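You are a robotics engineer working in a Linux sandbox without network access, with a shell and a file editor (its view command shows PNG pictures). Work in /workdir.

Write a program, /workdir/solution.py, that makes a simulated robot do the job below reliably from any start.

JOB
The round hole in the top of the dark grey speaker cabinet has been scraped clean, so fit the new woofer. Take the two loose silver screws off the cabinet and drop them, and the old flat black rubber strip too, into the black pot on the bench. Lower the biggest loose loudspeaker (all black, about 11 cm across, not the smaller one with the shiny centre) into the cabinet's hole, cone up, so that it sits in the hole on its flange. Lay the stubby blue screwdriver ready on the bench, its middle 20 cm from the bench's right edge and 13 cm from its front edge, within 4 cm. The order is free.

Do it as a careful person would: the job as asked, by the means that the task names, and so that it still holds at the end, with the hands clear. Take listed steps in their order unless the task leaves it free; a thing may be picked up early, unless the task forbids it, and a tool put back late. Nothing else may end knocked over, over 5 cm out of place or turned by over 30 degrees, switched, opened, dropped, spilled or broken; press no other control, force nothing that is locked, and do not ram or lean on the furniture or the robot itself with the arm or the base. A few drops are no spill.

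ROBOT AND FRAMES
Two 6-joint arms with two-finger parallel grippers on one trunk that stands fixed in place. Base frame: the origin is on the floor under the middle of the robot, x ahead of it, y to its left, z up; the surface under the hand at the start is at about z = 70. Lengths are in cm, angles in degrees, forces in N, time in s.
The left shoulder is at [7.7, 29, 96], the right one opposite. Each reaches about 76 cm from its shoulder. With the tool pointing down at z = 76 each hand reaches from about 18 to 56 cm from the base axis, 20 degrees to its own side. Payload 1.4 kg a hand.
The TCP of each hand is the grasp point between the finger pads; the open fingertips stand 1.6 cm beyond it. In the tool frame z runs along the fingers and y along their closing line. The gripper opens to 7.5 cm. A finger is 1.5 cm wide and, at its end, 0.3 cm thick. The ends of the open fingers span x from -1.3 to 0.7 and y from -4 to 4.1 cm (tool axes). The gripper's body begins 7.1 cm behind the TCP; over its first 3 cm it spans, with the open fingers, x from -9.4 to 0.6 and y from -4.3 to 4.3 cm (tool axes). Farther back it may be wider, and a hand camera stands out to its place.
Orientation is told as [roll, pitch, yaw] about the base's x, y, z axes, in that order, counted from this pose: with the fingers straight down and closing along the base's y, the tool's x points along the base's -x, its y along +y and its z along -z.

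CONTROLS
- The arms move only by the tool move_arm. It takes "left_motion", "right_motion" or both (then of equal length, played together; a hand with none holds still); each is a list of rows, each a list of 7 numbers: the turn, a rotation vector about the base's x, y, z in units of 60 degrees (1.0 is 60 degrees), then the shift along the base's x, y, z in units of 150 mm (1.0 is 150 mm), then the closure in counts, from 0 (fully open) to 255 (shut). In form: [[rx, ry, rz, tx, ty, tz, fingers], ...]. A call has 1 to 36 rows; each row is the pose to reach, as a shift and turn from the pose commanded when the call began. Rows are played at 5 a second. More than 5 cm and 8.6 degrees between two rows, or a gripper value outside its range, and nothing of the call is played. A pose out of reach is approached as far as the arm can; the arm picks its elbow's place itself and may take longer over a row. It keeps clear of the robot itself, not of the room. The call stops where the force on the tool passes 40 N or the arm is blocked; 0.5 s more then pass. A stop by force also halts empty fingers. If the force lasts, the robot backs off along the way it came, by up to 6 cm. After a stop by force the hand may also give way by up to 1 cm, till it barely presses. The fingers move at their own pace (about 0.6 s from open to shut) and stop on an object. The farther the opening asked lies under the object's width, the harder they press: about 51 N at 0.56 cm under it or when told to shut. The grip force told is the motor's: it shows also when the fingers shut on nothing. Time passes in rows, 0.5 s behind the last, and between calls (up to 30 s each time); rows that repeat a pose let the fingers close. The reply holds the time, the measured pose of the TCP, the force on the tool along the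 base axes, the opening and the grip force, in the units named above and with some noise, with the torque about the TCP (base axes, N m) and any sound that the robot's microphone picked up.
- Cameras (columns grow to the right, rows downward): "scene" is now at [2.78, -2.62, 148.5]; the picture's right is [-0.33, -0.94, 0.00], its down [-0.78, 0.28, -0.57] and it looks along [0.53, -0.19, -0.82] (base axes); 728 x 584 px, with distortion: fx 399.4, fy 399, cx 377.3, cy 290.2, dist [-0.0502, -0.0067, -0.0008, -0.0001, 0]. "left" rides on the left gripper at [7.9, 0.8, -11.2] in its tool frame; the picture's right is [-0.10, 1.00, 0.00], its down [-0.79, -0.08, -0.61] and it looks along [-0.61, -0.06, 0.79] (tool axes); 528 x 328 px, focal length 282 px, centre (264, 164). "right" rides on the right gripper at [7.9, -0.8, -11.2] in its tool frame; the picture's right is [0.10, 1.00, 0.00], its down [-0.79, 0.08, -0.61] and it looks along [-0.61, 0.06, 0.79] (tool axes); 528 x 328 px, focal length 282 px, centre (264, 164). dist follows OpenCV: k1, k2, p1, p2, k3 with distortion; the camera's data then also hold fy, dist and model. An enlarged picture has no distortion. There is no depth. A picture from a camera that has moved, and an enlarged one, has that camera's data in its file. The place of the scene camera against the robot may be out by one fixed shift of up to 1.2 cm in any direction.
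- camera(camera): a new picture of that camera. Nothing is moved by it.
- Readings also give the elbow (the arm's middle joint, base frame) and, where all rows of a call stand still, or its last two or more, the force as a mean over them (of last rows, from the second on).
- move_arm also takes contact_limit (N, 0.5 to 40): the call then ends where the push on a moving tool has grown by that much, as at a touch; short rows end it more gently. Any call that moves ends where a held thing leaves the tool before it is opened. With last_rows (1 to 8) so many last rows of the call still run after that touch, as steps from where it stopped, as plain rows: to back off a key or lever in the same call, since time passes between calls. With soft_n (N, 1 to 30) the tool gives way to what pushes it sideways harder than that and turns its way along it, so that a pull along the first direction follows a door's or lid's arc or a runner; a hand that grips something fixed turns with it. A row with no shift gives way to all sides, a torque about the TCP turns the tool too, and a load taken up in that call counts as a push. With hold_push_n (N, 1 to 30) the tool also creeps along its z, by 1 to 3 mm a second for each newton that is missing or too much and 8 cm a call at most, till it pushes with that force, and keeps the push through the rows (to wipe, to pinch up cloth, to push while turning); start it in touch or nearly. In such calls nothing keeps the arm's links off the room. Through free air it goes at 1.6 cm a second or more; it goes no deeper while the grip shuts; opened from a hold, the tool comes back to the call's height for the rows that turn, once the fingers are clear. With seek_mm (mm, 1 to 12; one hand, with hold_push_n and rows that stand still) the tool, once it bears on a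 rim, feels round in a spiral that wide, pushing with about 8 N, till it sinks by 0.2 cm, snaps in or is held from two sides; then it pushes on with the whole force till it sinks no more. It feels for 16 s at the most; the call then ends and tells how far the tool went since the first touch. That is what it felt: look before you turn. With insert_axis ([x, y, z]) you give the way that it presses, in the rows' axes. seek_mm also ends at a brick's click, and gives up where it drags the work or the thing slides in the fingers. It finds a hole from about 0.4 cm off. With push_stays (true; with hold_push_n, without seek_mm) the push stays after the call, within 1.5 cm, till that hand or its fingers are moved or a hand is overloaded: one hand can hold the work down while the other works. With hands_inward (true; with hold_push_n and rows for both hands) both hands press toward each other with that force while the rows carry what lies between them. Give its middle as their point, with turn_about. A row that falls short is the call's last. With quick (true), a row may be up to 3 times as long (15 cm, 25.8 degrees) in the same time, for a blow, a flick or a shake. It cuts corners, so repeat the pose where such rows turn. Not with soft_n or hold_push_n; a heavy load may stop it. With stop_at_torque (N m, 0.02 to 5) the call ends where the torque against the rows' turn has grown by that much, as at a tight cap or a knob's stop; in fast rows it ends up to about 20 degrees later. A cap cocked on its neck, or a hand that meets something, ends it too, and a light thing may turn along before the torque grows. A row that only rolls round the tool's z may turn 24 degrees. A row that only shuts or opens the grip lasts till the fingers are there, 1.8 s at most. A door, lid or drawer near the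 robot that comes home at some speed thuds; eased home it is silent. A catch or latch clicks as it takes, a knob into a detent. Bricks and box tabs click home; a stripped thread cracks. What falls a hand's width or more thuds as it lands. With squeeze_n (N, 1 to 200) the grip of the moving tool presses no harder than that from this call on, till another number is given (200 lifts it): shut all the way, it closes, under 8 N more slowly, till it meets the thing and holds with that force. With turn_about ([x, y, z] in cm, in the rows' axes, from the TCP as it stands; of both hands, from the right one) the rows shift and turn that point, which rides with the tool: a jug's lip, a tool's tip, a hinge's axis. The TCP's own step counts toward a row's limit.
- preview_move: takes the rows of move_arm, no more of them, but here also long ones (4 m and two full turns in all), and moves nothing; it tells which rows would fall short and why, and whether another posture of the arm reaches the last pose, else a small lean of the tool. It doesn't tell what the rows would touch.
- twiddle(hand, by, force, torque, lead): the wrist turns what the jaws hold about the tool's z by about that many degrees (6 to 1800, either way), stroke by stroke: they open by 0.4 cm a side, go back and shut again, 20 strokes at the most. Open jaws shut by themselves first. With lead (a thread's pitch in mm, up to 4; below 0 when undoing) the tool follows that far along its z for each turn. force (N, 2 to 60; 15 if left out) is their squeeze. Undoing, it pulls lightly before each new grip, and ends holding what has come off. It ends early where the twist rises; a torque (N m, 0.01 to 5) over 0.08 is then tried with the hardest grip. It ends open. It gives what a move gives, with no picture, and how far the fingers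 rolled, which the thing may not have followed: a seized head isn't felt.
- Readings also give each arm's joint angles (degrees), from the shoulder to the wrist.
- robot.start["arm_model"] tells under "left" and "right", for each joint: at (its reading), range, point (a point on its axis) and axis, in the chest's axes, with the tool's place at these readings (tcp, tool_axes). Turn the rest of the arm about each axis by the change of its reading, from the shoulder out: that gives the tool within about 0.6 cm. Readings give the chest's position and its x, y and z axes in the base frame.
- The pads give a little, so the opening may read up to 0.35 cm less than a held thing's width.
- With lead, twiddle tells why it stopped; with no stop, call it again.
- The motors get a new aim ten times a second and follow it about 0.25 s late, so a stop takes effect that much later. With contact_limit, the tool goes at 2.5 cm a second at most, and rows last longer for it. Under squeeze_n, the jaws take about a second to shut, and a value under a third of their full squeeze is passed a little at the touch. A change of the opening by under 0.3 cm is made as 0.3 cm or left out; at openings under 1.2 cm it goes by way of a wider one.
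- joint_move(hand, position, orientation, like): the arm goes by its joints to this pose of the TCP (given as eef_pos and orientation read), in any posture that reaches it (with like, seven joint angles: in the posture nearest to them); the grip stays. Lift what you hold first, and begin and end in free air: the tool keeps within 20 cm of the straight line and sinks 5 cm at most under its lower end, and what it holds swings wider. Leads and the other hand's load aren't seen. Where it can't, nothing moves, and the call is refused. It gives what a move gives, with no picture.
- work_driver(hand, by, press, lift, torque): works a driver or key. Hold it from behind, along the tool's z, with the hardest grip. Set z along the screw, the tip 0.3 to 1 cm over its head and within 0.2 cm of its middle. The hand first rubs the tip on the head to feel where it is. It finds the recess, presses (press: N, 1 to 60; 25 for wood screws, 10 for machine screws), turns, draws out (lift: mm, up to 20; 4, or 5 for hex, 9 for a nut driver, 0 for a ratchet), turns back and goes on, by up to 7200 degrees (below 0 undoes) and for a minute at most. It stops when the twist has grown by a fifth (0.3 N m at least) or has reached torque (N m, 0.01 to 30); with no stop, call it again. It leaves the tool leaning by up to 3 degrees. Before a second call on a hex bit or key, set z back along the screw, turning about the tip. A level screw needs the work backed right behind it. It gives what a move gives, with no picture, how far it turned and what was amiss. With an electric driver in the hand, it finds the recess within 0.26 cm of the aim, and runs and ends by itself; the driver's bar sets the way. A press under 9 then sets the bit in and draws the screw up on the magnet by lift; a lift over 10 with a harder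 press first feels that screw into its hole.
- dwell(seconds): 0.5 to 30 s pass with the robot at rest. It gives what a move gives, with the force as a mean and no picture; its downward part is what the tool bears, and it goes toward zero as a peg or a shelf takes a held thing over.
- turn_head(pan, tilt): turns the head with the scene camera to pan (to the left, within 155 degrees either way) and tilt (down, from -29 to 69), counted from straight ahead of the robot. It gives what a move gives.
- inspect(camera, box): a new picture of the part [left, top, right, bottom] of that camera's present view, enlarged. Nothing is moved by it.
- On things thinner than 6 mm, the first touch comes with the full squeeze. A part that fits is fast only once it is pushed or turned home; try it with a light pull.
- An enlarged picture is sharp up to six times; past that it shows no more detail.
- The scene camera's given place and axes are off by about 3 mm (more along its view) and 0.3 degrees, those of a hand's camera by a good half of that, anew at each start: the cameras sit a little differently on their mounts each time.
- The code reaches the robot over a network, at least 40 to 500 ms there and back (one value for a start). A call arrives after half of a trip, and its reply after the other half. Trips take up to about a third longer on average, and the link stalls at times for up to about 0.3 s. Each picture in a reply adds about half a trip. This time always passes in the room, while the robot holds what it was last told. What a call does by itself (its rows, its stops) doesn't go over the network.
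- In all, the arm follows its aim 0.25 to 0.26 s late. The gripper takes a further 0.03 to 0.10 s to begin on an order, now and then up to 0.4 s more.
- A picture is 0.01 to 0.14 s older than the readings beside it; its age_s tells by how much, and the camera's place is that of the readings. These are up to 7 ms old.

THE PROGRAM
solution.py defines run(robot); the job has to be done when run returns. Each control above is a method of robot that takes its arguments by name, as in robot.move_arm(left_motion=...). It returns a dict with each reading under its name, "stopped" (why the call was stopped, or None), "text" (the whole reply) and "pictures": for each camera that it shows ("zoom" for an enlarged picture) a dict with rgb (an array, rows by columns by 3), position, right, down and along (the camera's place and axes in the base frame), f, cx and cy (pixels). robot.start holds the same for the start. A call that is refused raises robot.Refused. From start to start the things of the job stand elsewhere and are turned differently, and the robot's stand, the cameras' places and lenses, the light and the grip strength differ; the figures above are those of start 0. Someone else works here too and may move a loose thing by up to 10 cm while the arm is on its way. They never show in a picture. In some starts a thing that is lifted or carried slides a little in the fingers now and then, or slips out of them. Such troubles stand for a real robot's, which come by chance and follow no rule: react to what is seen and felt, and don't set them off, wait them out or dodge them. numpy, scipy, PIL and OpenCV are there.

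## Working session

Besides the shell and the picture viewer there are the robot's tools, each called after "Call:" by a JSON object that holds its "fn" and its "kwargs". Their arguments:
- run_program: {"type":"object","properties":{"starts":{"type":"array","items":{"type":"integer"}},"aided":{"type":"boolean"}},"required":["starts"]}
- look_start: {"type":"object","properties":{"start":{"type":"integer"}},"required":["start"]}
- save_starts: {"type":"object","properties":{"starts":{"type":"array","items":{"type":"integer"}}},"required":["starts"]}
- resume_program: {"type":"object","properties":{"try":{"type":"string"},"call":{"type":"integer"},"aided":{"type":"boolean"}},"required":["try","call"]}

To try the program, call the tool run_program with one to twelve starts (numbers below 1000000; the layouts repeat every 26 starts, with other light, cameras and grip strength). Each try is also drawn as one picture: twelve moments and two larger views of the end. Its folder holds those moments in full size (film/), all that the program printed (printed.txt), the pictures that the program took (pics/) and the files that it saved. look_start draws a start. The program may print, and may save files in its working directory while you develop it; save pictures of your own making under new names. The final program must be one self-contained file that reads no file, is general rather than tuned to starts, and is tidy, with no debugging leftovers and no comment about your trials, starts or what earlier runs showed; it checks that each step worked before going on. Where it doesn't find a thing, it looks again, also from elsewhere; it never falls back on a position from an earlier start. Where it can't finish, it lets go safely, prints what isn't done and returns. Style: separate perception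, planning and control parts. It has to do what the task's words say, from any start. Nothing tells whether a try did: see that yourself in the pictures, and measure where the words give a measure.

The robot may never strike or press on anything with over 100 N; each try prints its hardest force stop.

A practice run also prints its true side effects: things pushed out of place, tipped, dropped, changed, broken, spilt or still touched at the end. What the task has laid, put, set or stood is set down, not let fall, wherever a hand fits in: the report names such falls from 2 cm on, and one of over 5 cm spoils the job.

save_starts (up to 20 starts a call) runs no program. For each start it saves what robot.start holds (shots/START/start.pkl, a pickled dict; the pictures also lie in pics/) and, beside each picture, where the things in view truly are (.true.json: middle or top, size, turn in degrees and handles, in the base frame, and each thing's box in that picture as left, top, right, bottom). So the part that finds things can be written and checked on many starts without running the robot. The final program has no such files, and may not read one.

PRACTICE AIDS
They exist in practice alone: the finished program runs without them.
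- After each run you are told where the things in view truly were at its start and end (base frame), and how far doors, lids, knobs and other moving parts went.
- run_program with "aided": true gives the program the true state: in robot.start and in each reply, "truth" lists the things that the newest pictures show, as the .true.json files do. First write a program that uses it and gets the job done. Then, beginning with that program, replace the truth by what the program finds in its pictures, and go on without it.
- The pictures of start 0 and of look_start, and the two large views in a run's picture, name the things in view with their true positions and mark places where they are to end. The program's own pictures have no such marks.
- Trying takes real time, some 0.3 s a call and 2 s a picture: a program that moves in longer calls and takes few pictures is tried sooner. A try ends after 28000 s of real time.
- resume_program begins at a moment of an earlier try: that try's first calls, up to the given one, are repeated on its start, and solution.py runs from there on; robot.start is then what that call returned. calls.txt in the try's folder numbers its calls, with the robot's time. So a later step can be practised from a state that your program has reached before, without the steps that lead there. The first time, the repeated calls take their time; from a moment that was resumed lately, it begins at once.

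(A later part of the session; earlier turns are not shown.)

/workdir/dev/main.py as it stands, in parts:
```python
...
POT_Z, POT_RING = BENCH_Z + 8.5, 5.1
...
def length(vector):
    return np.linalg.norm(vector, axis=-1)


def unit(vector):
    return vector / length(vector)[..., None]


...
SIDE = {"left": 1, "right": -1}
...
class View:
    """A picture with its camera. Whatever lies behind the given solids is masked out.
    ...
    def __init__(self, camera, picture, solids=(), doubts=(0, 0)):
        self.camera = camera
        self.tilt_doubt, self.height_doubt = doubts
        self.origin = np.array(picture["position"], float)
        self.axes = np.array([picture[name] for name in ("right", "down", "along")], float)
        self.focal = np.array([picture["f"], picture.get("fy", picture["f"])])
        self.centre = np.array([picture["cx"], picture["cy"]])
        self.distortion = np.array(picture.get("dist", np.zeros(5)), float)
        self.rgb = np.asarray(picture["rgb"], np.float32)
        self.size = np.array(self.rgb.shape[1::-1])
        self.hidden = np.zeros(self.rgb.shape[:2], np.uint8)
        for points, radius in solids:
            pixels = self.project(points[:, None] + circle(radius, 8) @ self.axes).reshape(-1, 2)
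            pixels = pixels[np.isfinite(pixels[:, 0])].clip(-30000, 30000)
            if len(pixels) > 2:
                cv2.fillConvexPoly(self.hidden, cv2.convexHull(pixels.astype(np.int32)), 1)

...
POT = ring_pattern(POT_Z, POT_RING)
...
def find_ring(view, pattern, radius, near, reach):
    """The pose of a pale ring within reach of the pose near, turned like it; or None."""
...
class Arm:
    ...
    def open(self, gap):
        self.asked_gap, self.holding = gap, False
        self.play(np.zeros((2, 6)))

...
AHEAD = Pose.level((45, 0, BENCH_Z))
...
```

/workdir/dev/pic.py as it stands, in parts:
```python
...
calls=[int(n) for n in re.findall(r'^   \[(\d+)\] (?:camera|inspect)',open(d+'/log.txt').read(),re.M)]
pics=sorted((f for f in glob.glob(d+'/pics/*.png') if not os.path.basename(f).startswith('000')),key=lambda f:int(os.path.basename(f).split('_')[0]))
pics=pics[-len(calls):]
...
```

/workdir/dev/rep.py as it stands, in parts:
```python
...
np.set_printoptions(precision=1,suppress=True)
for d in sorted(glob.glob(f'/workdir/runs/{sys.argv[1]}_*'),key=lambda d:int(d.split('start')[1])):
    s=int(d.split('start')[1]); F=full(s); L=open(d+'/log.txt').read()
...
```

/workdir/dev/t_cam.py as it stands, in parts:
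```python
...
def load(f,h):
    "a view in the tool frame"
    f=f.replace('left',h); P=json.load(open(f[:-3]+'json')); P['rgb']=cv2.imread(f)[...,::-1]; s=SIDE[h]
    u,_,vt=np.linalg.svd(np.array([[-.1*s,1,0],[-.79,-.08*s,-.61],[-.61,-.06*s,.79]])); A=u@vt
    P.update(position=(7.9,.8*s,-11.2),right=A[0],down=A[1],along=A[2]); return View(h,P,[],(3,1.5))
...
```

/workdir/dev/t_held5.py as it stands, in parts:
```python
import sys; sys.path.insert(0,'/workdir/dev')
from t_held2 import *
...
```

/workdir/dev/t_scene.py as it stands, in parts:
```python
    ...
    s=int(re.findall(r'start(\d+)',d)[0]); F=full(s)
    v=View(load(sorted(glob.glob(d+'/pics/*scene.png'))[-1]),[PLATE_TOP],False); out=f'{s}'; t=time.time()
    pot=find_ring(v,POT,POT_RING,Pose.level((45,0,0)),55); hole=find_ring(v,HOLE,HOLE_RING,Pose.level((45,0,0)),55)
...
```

Call:
{"fn": "run_program", "kwargs": {"starts": [412,413,414,415,416,417,418,419,420,421,422,423], "aided": false}}

```text
start 412: the program ran to its end; ended at 544 s after 220 calls; force stops 0; side effects: none; picture: runs/062_start412/film.png
truly, at the start (base frame, cm): black rubber strip middle [38.1, 24.4, 70.1], turned -167.0 degrees; new four-inch woofer middle [32.0, -8.0, 72.4], turned -152.0 degrees; round woofer hole top [68.8, -8.7, 82.3], turned -54.0 degrees; stubby screwdriver middle [47.1, -17.6, 71.6], turned 162.0 degrees; repair bench top top [61.5, 34.8, 70.0], turned -90.0 degrees; iron socket switch middle [27.2, -10.0, 61.1], turned to -12.0 degrees (shut -12.0, open 12.0); low black pot middle [53.3, 22.3, 74.3], turned -138.0 degrees; pink repair ticket middle [59.0, -3.8, 70.1], its own corners [[60.1, -0.2, 70.0], [55.3, -3.8, 70.0], [57.9, -7.4, 70.0], [62.7, -3.9, 70.0]],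 100% lying open
truly, at the end (base frame, cm): black rubber strip middle [52.8, 20.5, 71.4], turned 165.0 degrees; new four-inch woofer middle [68.4, -8.7, 84.8], turned -103.0 degrees; stubby screwdriver middle [39.3, -7.0, 71.6], turned 161.0 degrees; repair bench top top [61.5, 34.8, 70.0], turned -90.0 degrees
truly, parts that move: iron socket switch turns from -12 (shut) to 12 (open) degrees: -12 at the start, -12 to -12 on the way, -12 at the end; radio tone knob turns from 0 (shut) to 270 (open) degrees: 0 at the start, 0 to 0 on the way, 0 at the end; radio tuning knob turns from 0 (shut) to 270 (open) degrees: 0 at the start, 0 to 0 on the way, 0 at the end; radio volume knob turns from 0 (shut) to 270 (open) degrees: 0 at the start, 0 to 0 on the way, 0 at the end; right bench drawer slides from 0 (shut) to 280 (open) mm: 0 at the start, 0 to 0 on the way, 0 at the end; lighter key slides from 0 (shut) to 4 (open) mm: -0 at the start, -0 to -0 on the way, -0 at the end
screw: the fingers shut to 0.0 cm
screw: the fingers shut to 0.0 cm
screw: the fingers shut to 0.0 cm

start 413: the program ran to its end; ended at 405 s after 179 calls; force stops 0; side effects: none; picture: runs/062_start413/film.png
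truly, at the start (base frame, cm): black rubber strip middle [27.0, 7.0, 70.1], turned 60.0 degrees; new four-inch woofer middle [41.3, -2.9, 72.4], turned 145.0 degrees; round woofer hole top [63.8, -8.7, 82.3], turned -54.0 degrees; stubby screwdriver middle [42.7, -18.4, 71.6], turned 133.0 degrees; repair bench top top [56.5, 34.8, 70.0], turned -90.0 degrees; low black pot middle [48.9, 14.0, 74.3], turned -116.0 degrees; iron socket switch middle [22.2, -10.0, 61.1], turned to -12.0 degrees (shut -12.0, open 12.0); pink repair ticket middle [54.0, -3.8, 70.1], its own corners [[55.1, -0.2, 70.0], [50.3, -3.8, 70.0], [52.9, -7.4, 70.0], [57.7, -3.9, 70.0]], 100% lying open; subwoofer cabinet middle [65.7, -7.3, 80.8], turned -54.0 degrees; right bench drawer middle [37.5, 18.0, 59.7], slid to 0.0 (shut 0.0, open 28.0)
truly, at the end (base frame, cm): black rubber strip middle [50.0, 13.8, 72.3], turned -21.0 degrees; old screw middle [51.3, 11.9, 70.6], turned 106.0 degrees; new four-inch woofer middle [63.4, -8.8, 84.8], turned 120.0 degrees; stubby screwdriver middle [35.1, -6.8, 71.6], turned 119.0 degrees; repair bench top top [56.5, 34.8, 70.0], turned -90.0 degrees
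truly, parts that move: iron socket switch turns from -12 (shut) to 12 (open) degrees: -12 at the start, -12 to -12 on the way, -12 at the end; right bench drawer slides from 0 (shut) to 280 (open) mm: 0 at the start, 0 to 0 on the way, 0 at the end; radio volume knob turns from 0 (shut) to 270 (open) degrees: 0 at the start, 0 to 0 on the way, 0 at the end; radio tuning knob turns from 0 (shut) to 270 (open) degrees: 0 at the start, 0 to 0 on the way, 0 at the end; radio tone knob turns from 0 (shut) to 270 (open) degrees: 0 at the start, 0 to 0 on the way, 0 at the end

start 414: the program ran to its end; ended at 481 s after 231 calls; force stops 0; side effects: none; picture: runs/062_start414/film.png
truly, at the start (base frame, cm): black rubber strip middle [42.7, 17.8, 70.1], turned 160.0 degrees; new four-inch woofer middle [31.9, 4.8, 72.4], turned -168.0 degrees; stubby screwdriver middle [47.2, -14.9, 71.6], turned -82.0 degrees; repair bench top top [61.5, 39.8, 70.0], turned -90.0 degrees; low black pot middle [51.8, 29.0, 74.3], turned 171.0 degrees; iron socket switch middle [27.2, -5.0, 61.1], turned to -12.0 degrees (shut -12.0, open 12.0); right bench drawer middle [42.5, 23.0, 59.7], slid to 0.0 (shut 0.0, open 28.0); pink repair ticket middle [59.0, 1.2, 70.1], its own corners [[60.1, 4.8, 70.0], [55.3, 1.2, 70.0], [57.9, -2.4, 70.0], [62.7, 1.1, 70.0]], 100% lying open
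truly, at the end (base frame, cm): black rubber strip middle [52.8, 28.6, 70.8], turned -176.0 degrees; new four-inch woofer middle [68.4, -3.6, 84.8], turned -126.0 degrees; stubby screwdriver middle [40.2, -2.8, 71.6], turned -76.0 degrees; repair bench top top [61.5, 39.8, 70.0], turned -90.0 degrees
truly, parts that move: iron socket switch turns from -12 (shut) to 12 (open) degrees: -12 at the start, -12 to -12 on the way, -12 at the end; right bench drawer slides from 0 (shut) to 280 (open) mm: 0 at the start, 0 to 0 on the way, 0 at the end; radio volume knob turns from 0 (shut) to 270 (open) degrees: 0 at the start, 0 to 0 on the way, 0 at the end; radio tuning knob turns from 0 (shut) to 270 (open) degrees: 0 at the start, 0 to 0 on the way, 0 at the end; radio tone knob turns from 0 (shut) to 270 (open) degrees: 0 at the start, 0 to 0 on the way, 0 at the end; radio mode slider slides from 0 (shut) to 12 (open) mm: 0 at the start, 0 to 0 on the way, 0 at the end
strip: the fingers shut to 0.0 cm
strip: it slipped out of the fingers
strip: it slipped out of the fingers
strip: it slipped out of the fingers

start 415: the program ran to its end; ended at 619 s after 249 calls; force stops 0; side effects: none; picture: runs/062_start415/film.png
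truly, at the start (base frame, cm): black rubber strip middle [28.6, 25.4, 70.1], turned -72.0 degrees; black pot top [43.3, 19.1, 70.4], turned 43.0 degrees; new four-inch woofer middle [41.7, 2.7, 72.4], turned 71.0 degrees; round woofer hole top [63.8, -3.7, 82.3], turned -54.0 degrees; stubby screwdriver middle [43.5, -15.1, 71.6], turned -73.0 degrees; repair bench top top [56.5, 39.8, 70.0], turned -90.0 degrees; low black pot middle [43.3, 19.1, 74.3], turned 43.0 degrees; iron socket switch middle [22.2, -5.0, 61.1], turned to -12.0 degrees (shut -12.0, open 12.0); right bench drawer middle [37.5, 23.0, 59.7], slid to 0.0 (shut 0.0, open 28.0); terminal tag middle [61.4, 26.8, 75.1], turned -40.0 degrees; pink repair ticket middle [54.0, 1.2, 70.1], its own corners [[55.1, 4.8, 70.0], [50.3, 1.2, 70.0], [52.9, -2.4, 70.0], [57.7, 1.1, 70.0]], 100% lying open; amplifier board middle [60.6, 34.7, 76.6], turned -90.0 degrees
truly, at the end (base frame, cm): black rubber strip middle [43.7, 19.1, 70.9], turned -18.0 degrees; black pot top [43.3, 19.1, 70.4], turned 43.0 degrees; new four-inch woofer middle [63.5, -3.4, 84.8], turned 60.0 degrees; stubby screwdriver middle [33.9, -2.4, 71.6], turned -57.0 degrees; repair bench top top [56.5, 39.8, 70.0], turned -90.0 degrees
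truly, parts that move: iron socket switch turns from -12 (shut) to 12 (open) degrees: -12 at the start, -12 to -12 on the way, -12 at the end; right bench drawer slides from 0 (shut) to 280 (open) mm: 0 at the start, 0 to 0 on the way, 0 at the end; radio volume knob turns from 0 (shut) to 270 (open) degrees: 0 at the start, 0 to 0 on the way, 0 at the end; radio tuning knob turns from 0 (shut) to 270 (open) degrees: 0 at the start, 0 to 0 on the way, 0 at the end; iron heat dial turns from 0 (shut) to 240 (open) degrees: 140 at the start, 140 to 140 on the way, 140 at the end; radio tone knob turns from 0 (shut) to 270 (open) degrees: 0 at the start, 0 to 0 on the way, 0 at the end
screwdriver: it slipped out of the fingers

start 416: the program ran to its end; ended at 391 s after 182 calls; force stops 0; side effects: none; picture: runs/062_start416/film.png
truly, at the start (base frame, cm): black rubber strip middle [35.0, 5.2, 70.1], turned -161.0 degrees; new four-inch woofer middle [30.4, -7.2, 72.4], turned 78.0 degrees; round woofer hole top [63.8, -8.7, 82.3], turned -54.0 degrees; stubby screwdriver middle [41.0, -18.2, 71.6], turned -98.0 degrees; repair bench top top [56.5, 34.8, 70.0], turned -90.0 degrees; low black pot middle [50.0, 16.3, 74.3], turned 85.0 degrees; pink repair ticket middle [54.0, -3.8, 70.1], its own corners [[55.1, -0.2, 70.0], [50.3, -3.8, 70.0], [52.9, -7.4, 70.0], [57.7, -3.9, 70.0]], 100% lying open; terminal tag middle [61.4, 21.8, 75.1], turned -40.0 degrees; amplifier board middle [60.6, 29.7, 76.6], turned -90.0 degrees; right bench drawer middle [37.5, 18.0, 59.7], slid to 0.0 (shut 0.0, open 28.0); subwoofer cabinet middle [65.7, -7.3, 80.8], turned -54.0 degrees; three-inch woofer middle [64.9, 24.4, 76.7], turned -78.0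 degrees; radio volume knob middle [59.1, 41.0, 80.6], turned to 0.0 degrees (shut 0.0, open 270.0)
truly, at the end (base frame, cm): black rubber strip middle [50.4, 16.1, 70.9], turned 178.0 degrees; new four-inch woofer middle [64.4, -8.5, 84.8], turned 143.0 degrees; stubby screwdriver middle [33.1, -7.8, 71.6], turned -99.0 degrees; repair bench top top [56.5, 34.8, 70.0], turned -90.0 degrees
truly, parts that move: right bench drawer slides from 0 (shut) to 280 (open) mm: 0 at the start, 0 to 0 on the way, 0 at the end; radio volume knob turns from 0 (shut) to 270 (open) degrees: 0 at the start, 0 to 0 on the way, 0 at the end; iron socket switch turns from -12 (shut) to 12 (open) degrees: -12 at the start, -12 to -12 on the way, -12 at the end; radio tuning knob turns from 0 (shut) to 270 (open) degrees: 0 at the start, 0 to 0 on the way, 0 at the end; radio tone knob turns from 0 (shut) to 270 (open) degrees: 0 at the start, 0 to 0 on the way, 0 at the end

start 417: the program ran to its end; ended at 381 s after 176 calls; force stops 0; side effects: none; picture: runs/062_start417/film.png
truly, at the start (base frame, cm): black rubber strip middle [33.1, 24.3, 70.1], turned -108.0 degrees; black pot top [42.9, 26.1, 70.4], turned -30.0 degrees; new four-inch woofer middle [22.8, -3.0, 72.4], turned 20.0 degrees; round woofer hole top [58.8, -8.7, 82.3], turned -54.0 degrees; stubby screwdriver middle [35.6, -20.9, 71.6], turned -45.0 degrees; repair bench top top [51.5, 34.8, 70.0], turned -90.0 degrees; low black pot middle [42.9, 26.1, 74.3], turned -30.0 degrees; terminal tag middle [56.4, 21.8, 75.1], turned -40.0 degrees; amplifier board middle [55.6, 29.7, 76.6], turned -90.0 degrees; pink repair ticket middle [49.0, -3.8, 70.1], its own corners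 [[50.1, -0.2, 70.0], [45.3, -3.8, 70.0], [47.9, -7.4, 70.0], [52.7, -3.9, 70.0]], 100% lying open; three-inch woofer middle [59.9, 24.4, 76.7], turned -78.0 degrees; subwoofer cabinet middle [60.7, -7.3, 80.8], turned -54.0 degrees; radio volume knob middle [54.1, 41.0, 80.6], turned to 0.0 degrees (shut 0.0, open 270.0); radio tuning knob middle [54.1, 43.3, 80.6], turned to 0.0 degrees (shut 0.0, open 270.0); square speaker box middle [60.5, 25.3, 72.6], turned -90.0 degrees; black speaker wire middle [60.9, 5.8, 72.4]
truly, at the end (base frame, cm): black rubber strip middle [43.3, 26.1, 70.5], turned -9.0 degrees; old screw middle [45.9, 24.1, 70.6], turned -4.0 degrees; old screw middle [46.0, 27.0, 70.6], turned -91.0 degrees; new four-inch woofer middle [58.4, -8.5, 84.8], turned 68.0 degrees; round woofer hole top [58.8, -8.7, 82.3], turned -54.0 degrees; stubby screwdriver middle [27.6, -7.3, 71.6], turned -89.0 degrees; repair bench top top [51.5, 34.8, 70.0], turned -90.0 degrees
truly, parts that move: radio volume knob turns from 0 (shut) to 270 (open) degrees: 0 at the start, 0 to 0 on the way, 0 at the end; radio tuning knob turns from 0 (shut) to 270 (open) degrees: 0 at the start, 0 to 0 on the way, 0 at the end; radio tone knob turns from 0 (shut) to 270 (open) degrees: 0 at the start, 0 to 0 on the way, 0 at the end

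start 418: the program ran to its end; ended at 539 s after 239 calls; force stops 0; side effects: none; picture: runs/062_start418/film.png
truly, at the start (base frame, cm): black rubber strip middle [31.9, -1.7, 70.1], turned 88.0 degrees; black pot top [52.3, -16.0, 70.4], turned 13.0 degrees; new four-inch woofer middle [27.7, -22.8, 72.4], turned 159.0 degrees; round woofer hole top [42.5, -47.7, 82.3], turned -99.0 degrees; stubby screwdriver middle [19.1, -38.5, 71.6], turned -93.0 degrees; repair bench top top [68.1, -11.8, 70.0], turned -135.0 degrees; subwoofer cabinet middle [44.8, -48.1, 80.8], turned -99.0 degrees; pink repair ticket middle [39.0, -37.3, 70.1], its own corners [[42.4, -35.6, 70.0], [36.4, -34.6, 70.0], [35.7, -39.1, 70.0], [41.6, -40.0, 70.0]], 100% lying open; red speaker wire middle [54.0, -39.2, 72.3]; black speaker wire middle [54.3, -38.9, 72.4]; low black pot middle [52.3, -16.0, 74.3], turned 13.0 degrees; black flat screwdriver middle [39.4, -64.3, 72.9], turned -128.0 degrees; terminal tag middle [62.3, -24.5, 75.1], turned -85.0 degrees; short cream wire middle [64.3, -28.9, 75.1], turned -135.0 degrees
truly, at the end (base frame, cm): black rubber strip middle [52.7, -16.1, 70.5], turned 14.0 degrees; new four-inch woofer middle [42.4, -47.9, 84.8], turned -53.0 degrees; stubby screwdriver middle [22.8, -27.0, 71.6], turned -97.0 degrees; repair bench top top [68.1, -11.8, 70.0], turned -135.0 degrees; subwoofer cabinet middle [44.9, -48.0, 80.8], turned -99.0 degrees; black flat screwdriver middle [39.4, -64.3, 72.9], turned -128.0 degrees; pink repair ticket middle [39.0, -37.3, 70.1], its own corners [[42.4, -35.6, 70.0], [36.4, -34.6, 70.0], [35.7, -39.1, 70.0], [41.6, -40.0, 70.0]], 100% lying open
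truly, parts that move: radio volume knob turns from 0 (shut) to 270 (open) degrees: 0 at the start, 0 to 0 on the way, 0 at the end; right bench drawer slides from 0 (shut) to 280 (open) mm: 0 at the start, 0 to 0 on the way, 0 at the end; radio tuning knob turns from 0 (shut) to 270 (open) degrees: 0 at the start, 0 to 0 on the way, 0 at the end; radio tone knob turns from 0 (shut) to 270 (open) degrees: 0 at the start, 0 to 0 on the way, 0 at the end; iron heat dial turns from 0 (shut) to 240 (open) degrees: 140 at the start, 140 to 140 on the way, 140 at the end; iron socket switch turns from -12 (shut) to 12 (open) degrees: -12 at the start, -12 to -12 on the way, -12 at the end
strip: it slipped out of the fingers
woofer: the fingers shut to 0.0 cm
woofer: it does not go down into the hole
woofer: it slipped out of the fingers

start 419: the program ran to its end; ended at 361 s after 163 calls; force stops 0; side effects: none; picture: runs/062_start419/film.png
truly, at the start (base frame, cm): black rubber strip middle [35.5, 23.3, 70.1], turned -100.0 degrees; black pot top [47.4, 21.1, 70.4], turned 16.0 degrees; new four-inch woofer middle [28.2, -9.6, 72.4], turned -65.0 degrees; round woofer hole top [63.8, -3.7, 82.3], turned -54.0 degrees; stubby screwdriver middle [40.9, -13.9, 71.6], turned 98.0 degrees; repair bench top top [56.5, 39.8, 70.0], turned -90.0 degrees; low black pot middle [47.4, 21.1, 74.3], turned 16.0 degrees; pink repair ticket middle [54.0, 1.2, 70.1], its own corners [[55.1, 4.8, 70.0], [50.3, 1.2, 70.0], [52.9, -2.4, 70.0], [57.7, 1.1, 70.0]], 100% lying open; iron socket switch middle [22.2, -5.0, 61.1], turned to -12.0 degrees (shut -12.0, open 12.0); terminal tag middle [61.4, 26.8, 75.1], turned -40.0 degrees; subwoofer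 cabinet middle [65.7, -2.3, 80.8], turned -54.0 degrees; right bench drawer middle [37.5, 23.0, 59.7], slid to 0.0 (shut 0.0, open 28.0); amplifier board middle [60.6, 34.7, 76.6], turned -90.0 degrees
truly, at the end (base frame, cm): black rubber strip middle [48.0, 21.0, 71.1], turned 172.0 degrees; old screw middle [50.9, 22.5, 70.6], turned 61.0 degrees; new four-inch woofer middle [63.5, -3.5, 84.8], turned -20.0 degrees; stubby screwdriver middle [34.6, -2.7, 71.6], turned 103.0 degrees; repair bench top top [56.5, 39.8, 70.0], turned -90.0 degrees
truly, parts that move: iron socket switch turns from -12 (shut) to 12 (open) degrees: -12 at the start, -12 to -12 on the way, -12 at the end; right bench drawer slides from 0 (shut) to 280 (open) mm: 0 at the start, 0 to 0 on the way, 0 at the end; radio volume knob turns from 0 (shut) to 270 (open) degrees: 0 at the start, 0 to 0 on the way, 0 at the end; radio tuning knob turns from 0 (shut) to 270 (open) degrees: 0 at the start, 0 to 0 on the way, 0 at the end; radio tone knob turns from 0 (shut) to 270 (open) degrees: 0 at the start, 0 to 0 on the way, 0 at the end

start 420: the program ran to its end; ended at 336 s after 153 calls; force stops 0; side effects: none; picture: runs/062_start420/film.png
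truly, at the start (base frame, cm): black rubber strip middle [28.3, 14.1, 70.1], turned 75.0 degrees; black pot top [47.5, 15.9, 70.4], turned 123.0 degrees; new four-inch woofer middle [41.4, -0.1, 72.4], turned 154.0 degrees; stubby screwdriver middle [45.9, -14.3, 71.6], turned -91.0 degrees; repair bench top top [61.5, 39.8, 70.0], turned -90.0 degrees; low black pot middle [47.5, 15.9, 74.3], turned 123.0 degrees; iron socket switch middle [27.2, -5.0, 61.1], turned to -12.0 degrees (shut -12.0, open 12.0); right bench drawer middle [42.5, 23.0, 59.7], slid to 0.0 (shut 0.0, open 28.0); pink repair ticket middle [59.0, 1.2, 70.1], its own corners [[60.1, 4.8, 70.0], [55.3, 1.3, 70.0], [57.9, -2.4, 70.0], [62.7, 1.1, 70.0]], 100% lying open
truly, at the end (base frame, cm): black rubber strip middle [48.0, 16.1, 70.5], turned -13.0 degrees; new four-inch woofer middle [68.4, -3.7, 84.8], turned 55.0 degrees; stubby screwdriver middle [40.4, -3.5, 71.6], turned -82.0 degrees; repair bench top top [61.5, 39.8, 70.0], turned -90.0 degrees
truly, parts that move: iron socket switch turns from -12 (shut) to 12 (open) degrees: -12 at the start, -12 to -12 on the way, -12 at the end; right bench drawer slides from 0 (shut) to 280 (open) mm: 0 at the start, 0 to 0 on the way, 0 at the end; radio volume knob turns from 0 (shut) to 270 (open) degrees: 0 at the start, 0 to 0 on the way, 0 at the end; radio tuning knob turns from 0 (shut) to 270 (open) degrees: 0 at the start, 0 to 0 on the way, 0 at the end; radio tone knob turns from 0 (shut) to 270 (open) degrees: 0 at the start, 0 to 0 on the way, 0 at the end

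start 421: the program ran to its end; ended at 336 s after 157 calls; force stops 0; side effects: none; picture: runs/062_start421/film.png
truly, at the start (base frame, cm): black rubber strip middle [37.6, 14.6, 70.1], turned 142.0 degrees; new four-inch woofer middle [31.9, -3.1, 72.4], turned -124.0 degrees; stubby screwdriver middle [47.2, -13.4, 71.6], turned -63.0 degrees; low black pot middle [52.9, 28.0, 74.3], turned 67.0 degrees; iron socket switch middle [27.2, -5.0, 61.1], turned to -12.0 degrees (shut -12.0, open 12.0); right bench drawer middle [42.5, 23.0, 59.7], slid to 0.0 (shut 0.0, open 28.0)
truly, at the end (base frame, cm): black rubber strip middle [53.3, 28.3, 70.5], turned -176.0 degrees; old screw middle [55.7, 27.5, 70.6], turned -72.0 degrees; new four-inch woofer middle [68.5, -3.5, 84.8], turned -105.0 degrees; stubby screwdriver middle [38.8, -2.4, 71.6], turned -36.0 degrees; repair bench top top [61.5, 39.8, 70.0], turned -90.0 degrees
truly, parts that move: iron socket switch turns from -12 (shut) to 12 (open) degrees: -12 at the start, -12 to -12 on the way, -12 at the end; right bench drawer slides from 0 (shut) to 280 (open) mm: 0 at the start, 0 to 0 on the way, 0 at the end; radio volume knob turns from 0 (shut) to 270 (open) degrees: 0 at the start, 0 to 0 on the way, 0 at the end; radio tuning knob turns from 0 (shut) to 270 (open) degrees: 0 at the start, 0 to 0 on the way, 0 at the end; radio tone knob turns from 0 (shut) to 270 (open) degrees: 0 at the start, 0 to 0 on the way, 0 at the end

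start 422: the program ran to its end; ended at 430 s after 188 calls; force stops 1, the hardest at 40 N; side effects: none; picture: runs/062_start422/film.png
truly, at the start (base frame, cm): black rubber strip middle [28.2, 12.8, 70.1], turned -51.0 degrees; black pot top [47.7, 26.8, 70.4], turned 158.0 degrees; new four-inch woofer middle [38.5, 9.6, 72.4], turned 93.0 degrees; stubby screwdriver middle [48.9, -8.8, 71.6], turned -50.0 degrees; repair bench top top [61.5, 44.8, 70.0], turned -90.0 degrees; low black pot middle [47.7, 26.8, 74.3], turned 158.0 degrees; iron socket switch middle [27.2, 0.0, 61.1], turned to -12.0 degrees (shut -12.0, open 12.0); right bench drawer middle [42.5, 28.0, 59.7], slid to 0.0 (shut 0.0, open 28.0); terminal tag middle [66.4, 31.8, 75.1], turned -40.0 degrees; pink repair ticket middle [59.0, 6.2, 70.1], its own corners [[60.1, 9.8, 70.0], [55.3, 6.2, 70.0], [57.9, 2.6, 70.0], [62.8, 6.1, 70.0]], 100% lying open; amplifier board middle [65.6, 39.7, 76.6], turned -90.0 degrees
truly, at the end (base frame, cm): black rubber strip middle [48.5, 27.2, 72.4], turned -2.0 degrees; new four-inch woofer middle [68.5, 1.5, 84.8], turned 92.0 degrees; stubby screwdriver middle [39.7, 2.1, 71.6], turned -36.0 degrees; repair bench top top [61.5, 44.8, 70.0], turned -90.0 degrees
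truly, parts that move: iron socket switch turns from -12 (shut) to 12 (open) degrees: -12 at the start, -12 to -12 on the way, -12 at the end; right bench drawer slides from 0 (shut) to 280 (open) mm: 0 at the start, 0 to 0 on the way, 0 at the end; radio volume knob turns from 0 (shut) to 270 (open) degrees: 0 at the start, 0 to 0 on the way, 0 at the end; radio tuning knob turns from 0 (shut) to 270 (open) degrees: 0 at the start, 0 to 0 on the way, 0 at the end; radio tone knob turns from 0 (shut) to 270 (open) degrees: 0 at the start, 0 to 0 on the way, 0 at the end
strip: the left arm was stopped: stopped in row 1 (left hand): the force on the tool passed its limit at 40 N (the readings are from after the stop); the commanded pose is now the measured one
strip: the fingers shut to 0.0 cm

start 423: the program ran to its end; ended at 453 s after 212 calls; force stops 0; side effects: none; picture: runs/062_start423/film.png
truly, at the start (base frame, cm): black rubber strip middle [22.7, 11.7, 70.1], turned -10.0 degrees; black pot top [37.7, 17.5, 70.4], turned 36.0 degrees; new four-inch woofer middle [28.0, -6.1, 72.4], turned -91.0 degrees; round woofer hole top [58.8, -8.7, 82.3], turned -54.0 degrees; stubby screwdriver middle [38.5, -18.1, 71.6], turned -27.0 degrees; repair bench top top [51.5, 34.8, 70.0], turned -90.0 degrees; low black pot middle [37.7, 17.5, 74.3], turned 36.0 degrees; pink repair ticket middle [49.0, -3.8, 70.1], its own corners [[50.1, -0.2, 70.0], [45.3, -3.8, 70.0], [47.9, -7.4, 70.0], [52.7, -3.9, 70.0]], 100% lying open; subwoofer cabinet middle [60.7, -7.3, 80.8], turned -54.0 degrees; terminal tag middle [56.4, 21.8, 75.1], turned -40.0 degrees; amplifier board middle [55.6, 29.7, 76.6], turned -90.0 degrees; three-inch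 woofer middle [59.9, 24.4, 76.7], turned -78.0 degrees
truly, at the end (base frame, cm): black rubber strip middle [39.4, 17.3, 73.2], turned -16.0 degrees; black pot top [37.7, 17.5, 70.4], turned 36.0 degrees; old screw middle [39.8, 17.0, 71.1], turned -100.0 degrees; new four-inch woofer middle [58.6, -8.3, 84.8], turned -31.0 degrees; stubby screwdriver middle [28.8, -7.0, 71.6], turned 64.0 degrees; repair bench top top [51.5, 34.8, 70.0], turned -90.0 degrees
truly, parts that move: radio volume knob turns from 0 (shut) to 270 (open) degrees: 0 at the start, 0 to 0 on the way, 0 at the end; radio tuning knob turns from 0 (shut) to 270 (open) degrees: 0 at the start, 0 to 0 on the way, 0 at the end; right bench drawer slides from 0 (shut) to 280 (open) mm: 0 at the start, 0 to 0 on the way, 0 at the end; radio tone knob turns from 0 (shut) to 270 (open) degrees: 0 at the start, 0 to 0 on the way, 0 at the end; radio mode slider slides from 0 (shut) to 12 (open) mm: 0 at the start, 0 to 0 on the way, 0 at the end
strip: the left arm was stopped: stopped in row 2 (left hand): the held thing left the tool; the commanded pose is now the measured one
```

```bash
cd /workdir && ls runs/062_start412 runs/062_start412/film | tr '\n' ' '; cat dev/truth.py | head -30; cat > dev/pots.py <<'Q'
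import sys,glob,json,re; sys.path.insert(0,'/workdir/dev')
from main import *
# the last hand picture that has the pot's mouth near its middle
ims=[]
for d in sorted(glob.glob(f'/workdir/runs/{sys.argv[1]}_*')):
    pot=None; best=None
    for f in sorted(glob.glob(d+'/pics/*.png')):
        P=json.load(open(f[:-4]+'.json')); cam=f.split('_')[-1][:-4]
        if cam=='scene' and pot is None:
            P['rgb']=cv2.imread(f)[...,::-1]; pot=find_ring(View('scene',P),POT,POT_RING,AHEAD,60)
        if cam in SIDE and pot and length(pot.p-P['position'])<23 and unit(pot.p-P['position'])@P['along']>.85 and P['position'][2]>88: best=f
    im=cv2.imread(best); im=(255*(im/255)**.55).astype(np.uint8)[:,64:464].copy(); cv2.putText(im,d[-3:]+' '+best.split('/')[-1][:3],(4,18),0,.6,(0,255,255),2); ims.append(im)
while len(ims)%4: ims.append(0*ims[0])
cv2.imwrite('/tmp/pots.png',np.vstack([np.hstack(ims[k:k+4]) for k in range(0,len(ims),4)]))
Q
python3 dev/pots.py 062
```

```text
runs/062_start412: calls.txt film film.png pics printed.txt solution.py  runs/062_start412/film: 00_0s.png 01_21s.png 02_62s.png 03_80s.png 04_123s.png 05_151s.png 06_213s.png 07_266s.png 08_343s.png 09_409s.png 10_540s.png 11_544s.png import json,glob,pickle
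def truth(s):
    T={}
    for f in glob.glob(f'/workdir/shots/{s}/pics/*.true.json'):
        for t in json.load(open(f))['things']:
            T.setdefault(t['name'],t)
    return T
if __name__=='__main__':
    names={}
    for s in range(26):
        for n,t in truth(s).items(): names.setdefault(n,[]).append((s,t))
    for n,l in names.items():
        print('==',n,len(l))
        for s,t in l:
            print('  ',s,t.get('centre',t.get('top')),t.get('size'),t.get('yaw'),t.get('tilt'),t.get('foot_top_z'),t.get('handles',''))
import numpy as np
def full(s):
    "true places of layout s%26"
    T=truth(s%26); yaw=-45. if s%26==2 else 0.
    c,n=np.cos(np.radians(yaw)),np.sin(np.radians(yaw)); R=np.array([[c,-n,0],[n,c,0],[0,0,1]])
    if 'repair bench top' in T: o=np.array(T['repair bench top']['top'])-R@[56.5,34.8,70]
    elif 'iron socket switch' in T: o=np.array(T['iron socket switch']['centre'])-R@[22.2,-10,61.1]
    else: o=np.array(T['round woofer hole']['top'])-R@[63.8,-8.7,82.3]
    f=lambda p:R@p+o
    g=lambda n:(np.array(T[n]['centre']),T[n]['yaw']) if n in T else None
    return dict(yaw=yaw,hole=f([63.8,-8.7,86.9]),cab=f([65.7,-7.3,86.9]),screws=[f([61.2,-1.8,87.6]),f([65.7,.2,87.6])],corner=f([21,-27.2,70]),goal=f([34,-7.2,70]),
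      woofer=g('new four-inch woofer'),strip=g('black rubber strip'),driver=g('stubby screwdriver'),pot=g('low black pot'),f=f)
def which(start):
    best=None
    for s in range(26):/workdir/dev/main.py:478: RuntimeWarning: divide by zero encountered in divide
  result = least_squares(lambda step: np.r_[errors(prior.moved(step)), step / doubts],
/workdir/dev/main.py:478: RuntimeWarning: invalid value encountered in divide
  result = least_squares(lambda step: np.r_[errors(prior.moved(step)), step / doubts],
scipy/optimize/_numdiff.py:686: RuntimeWarning: invalid value encountered in subtract
  df = [f_eval - f0 for f_eval in f_evals]
Traceback (most recent call last):
  File "/workdir/dev/pots.py", line 10, in <module>
    P['rgb']=cv2.imread(f)[...,::-1]; pot=find_ring(View('scene',P),POT,POT_RING,AHEAD,60)
                                          ~~~~~~~~~^^^^^^^^^^^^^^^^^^^^^^^^^^^^^^^^^^^^^^^
  File "/workdir/dev/main.py", line 534, in find_ring
    pose = fit_ring(view, rough, radius)
  File "/workdir/dev/main.py", line 522, in fit_ring
    pose = fit_pose(prior, errors, (view.tilt_doubt, view.tilt_doubt, 0.01, 5, 5, view.height_doubt), pose)
  File "/workdir/dev/main.py", line 478, in fit_pose
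    result = least_squares(lambda step: np.r_[errors(prior.moved(step)), step / doubts],
ValueError: Residuals are not finite in the initial point.
```

View /tmp/pots.png

```text
The path /tmp/pots.png does not exist. Please provide a valid path.
```

```bash
cd /workdir && sed -i "s/View('scene',P)/View('scene',P,(),(.3,.01))/" dev/pots.py && python3 dev/pots.py 062
```

```text
(no output)
```

View /tmp/pots.png

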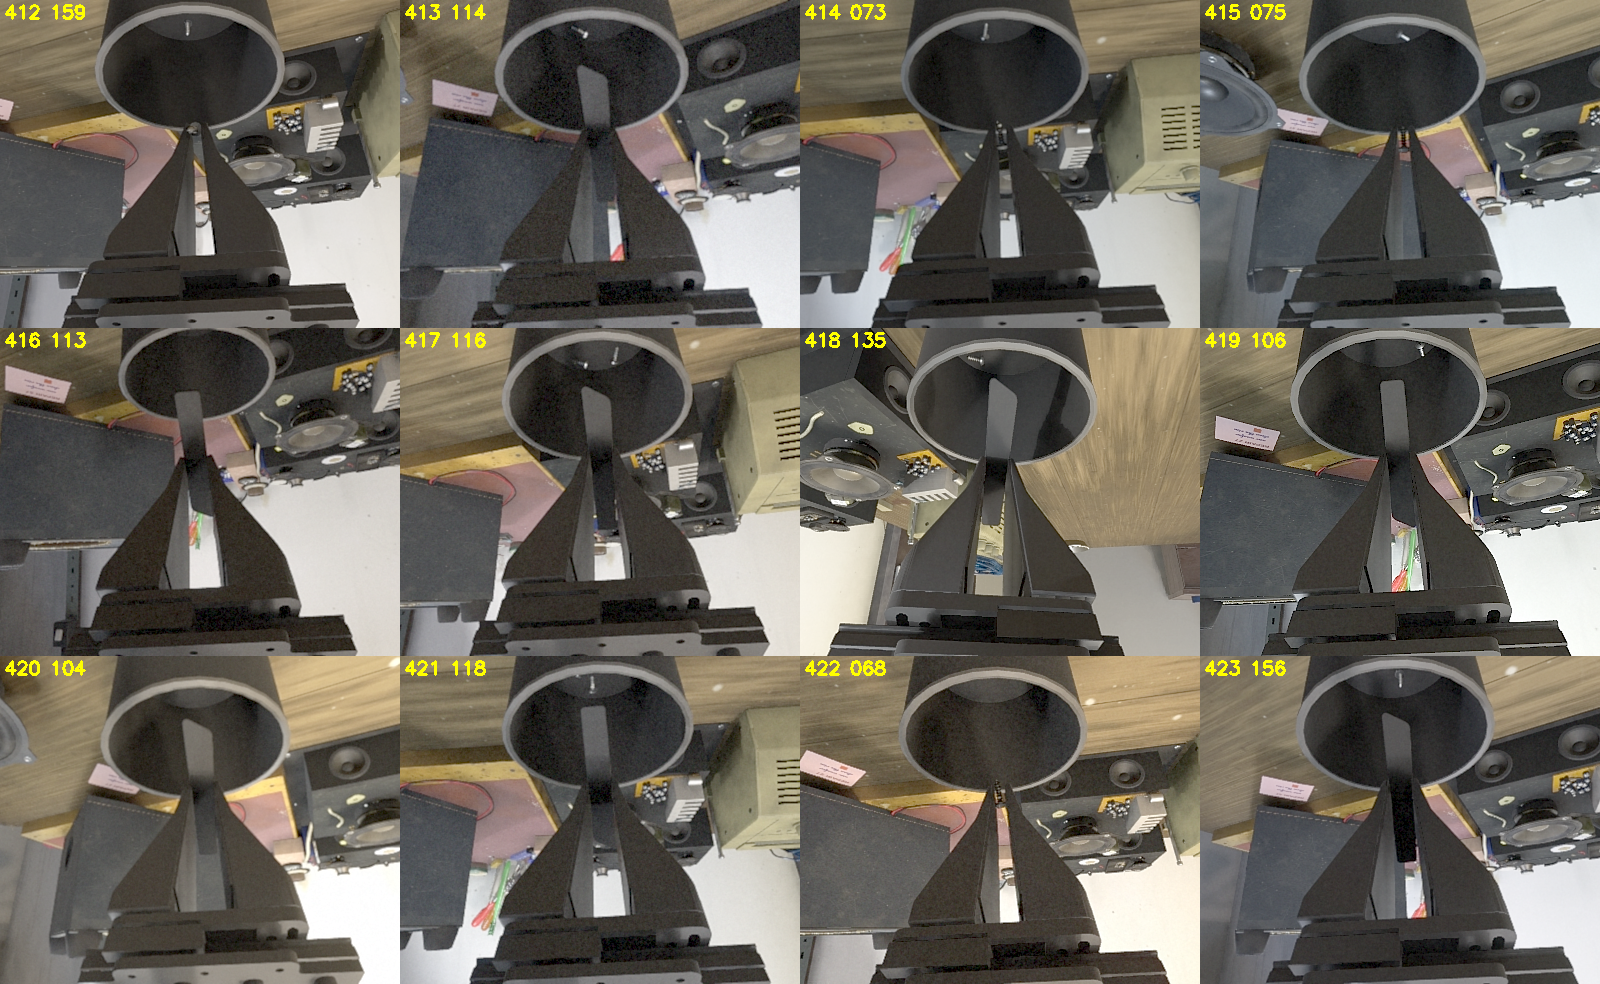

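```bash
cd /workdir && sed -i "s/ and unit(pot.p-P\['position'\])@P\['along'\]>.85 and P\['position'\]\[2\]>88/ and length((pot.p-P['position'])[:2])<9 and P['position'][2]>88/" dev/pots.py && python3 dev/pots.py 062
```

```text
[ WARN:0@0.821] global loadsave.cpp:275 findDecoder imread_(''): can't open/read file: check file path/integrity
Traceback (most recent call last):
  File "/workdir/dev/pots.py", line 12, in <module>
    im=cv2.imread(best); im=(255*(im/255)**.55).astype(np.uint8)[:,64:464].copy(); cv2.putText(im,d[-3:]+' '+best.split('/')[-1][:3],(4,18),0,.6,(0,255,255),2); ims.append(im)
                                  ~~^~~~
TypeError: unsupported operand type(s) for /: 'NoneType' and 'int'
```

View /tmp/pots.png

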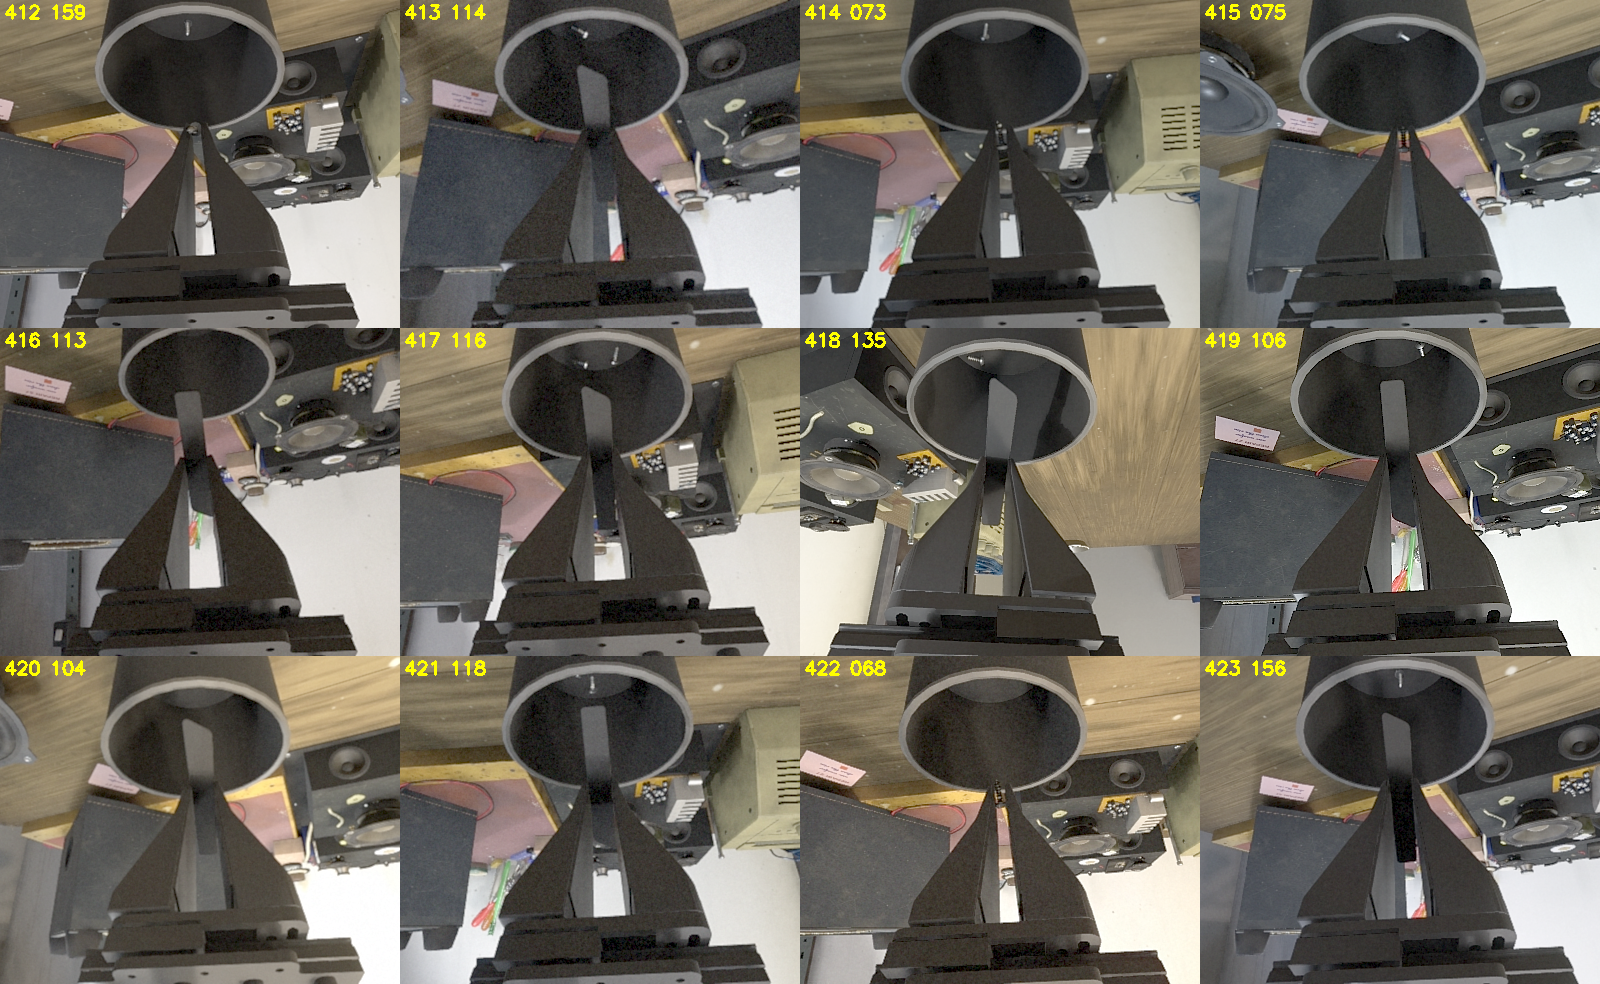

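View /workdir/runs/062_start412/film.png

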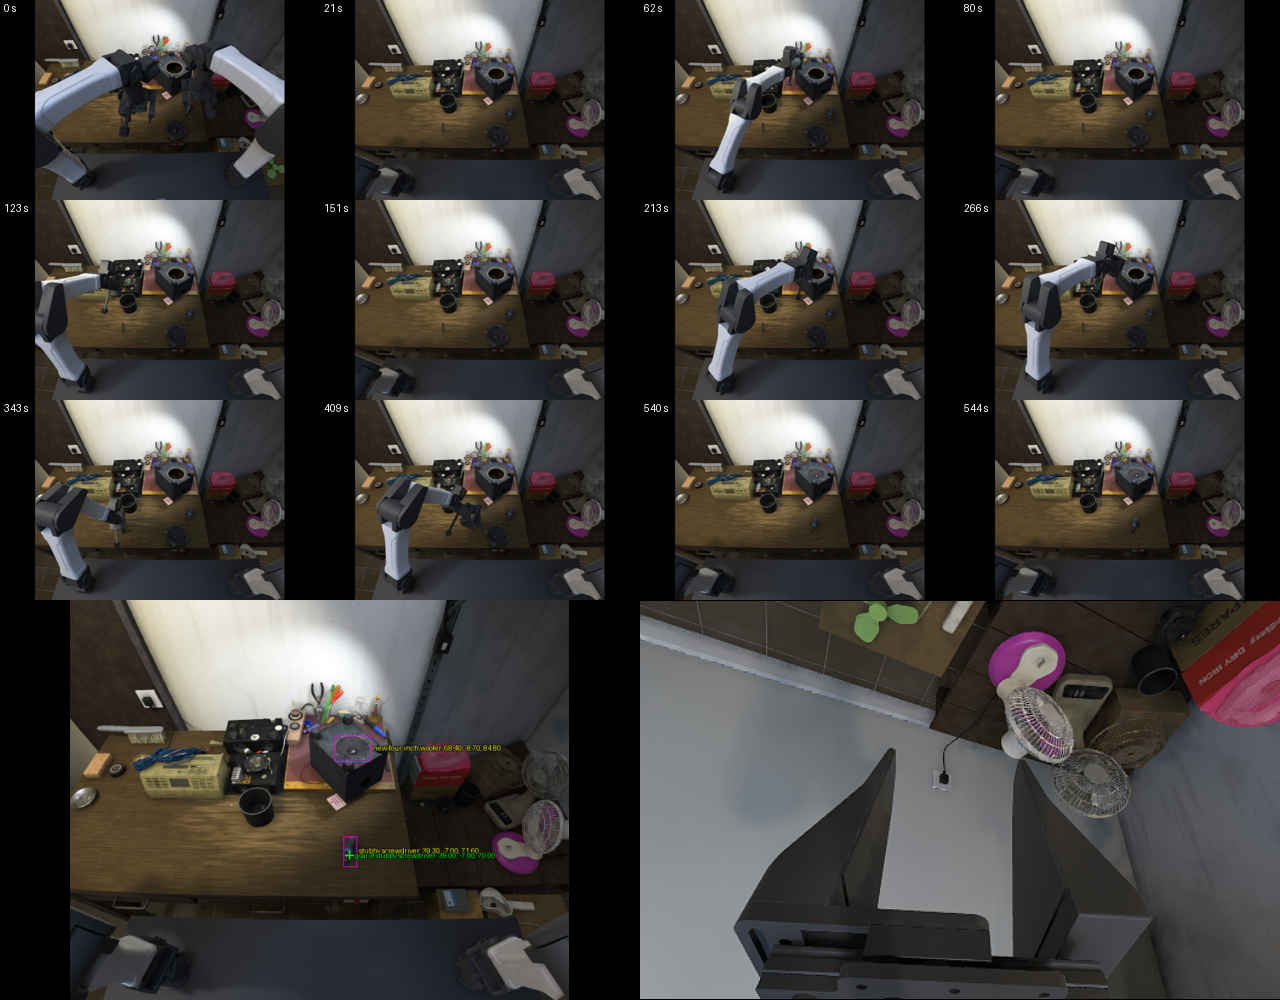

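```bash
cd /workdir && cp solution.py dev/final_v2.py && cat > dev/pots.py <<'Q'
import sys,glob,json,re; sys.path.insert(0,'/workdir/dev')
from main import *
# the last hand picture from above the pot
def load(f): return json.load(open(f[:-4]+'.json'))
ims=[]
for d in sorted(glob.glob(f'/workdir/runs/{sys.argv[1]}_*')):
    for f in sorted(glob.glob(d+'/pics/*scene.png'))[::-1]:
        pot=find_ring(View('scene',load(f)|{'rgb':cv2.imread(f)[...,::-1]},(),(.3,.01)),POT,POT_RING,AHEAD,60)
        if pot: break
    F=[f for f in sorted(glob.glob(d+'/pics/*t.png')) if length((pot.p-load(f)['position'])[:2])<15 and 84<load(f)['position'][2]<94 and unit(pot.p-load(f)['position'])@load(f)['along']>.8]
    im=cv2.imread(F[-1]) if F else np.zeros((328,528,3)); im=(255*(im/255)**.55).astype(np.uint8)[:250,64:464].copy(); cv2.putText(im,d[-3:]+' '+(F[-1].split('/')[-1][:3] if F else ''),(4,18),0,.6,(0,255,255),2); ims.append(im)
while len(ims)%4: ims.append(0*ims[0])
cv2.imwrite('/tmp/pots2.png',np.vstack([np.hstack(ims[k:k+4]) for k in range(0,len(ims),4)]))
Q
python3 dev/pots.py 062
```

```text
(no output)
```

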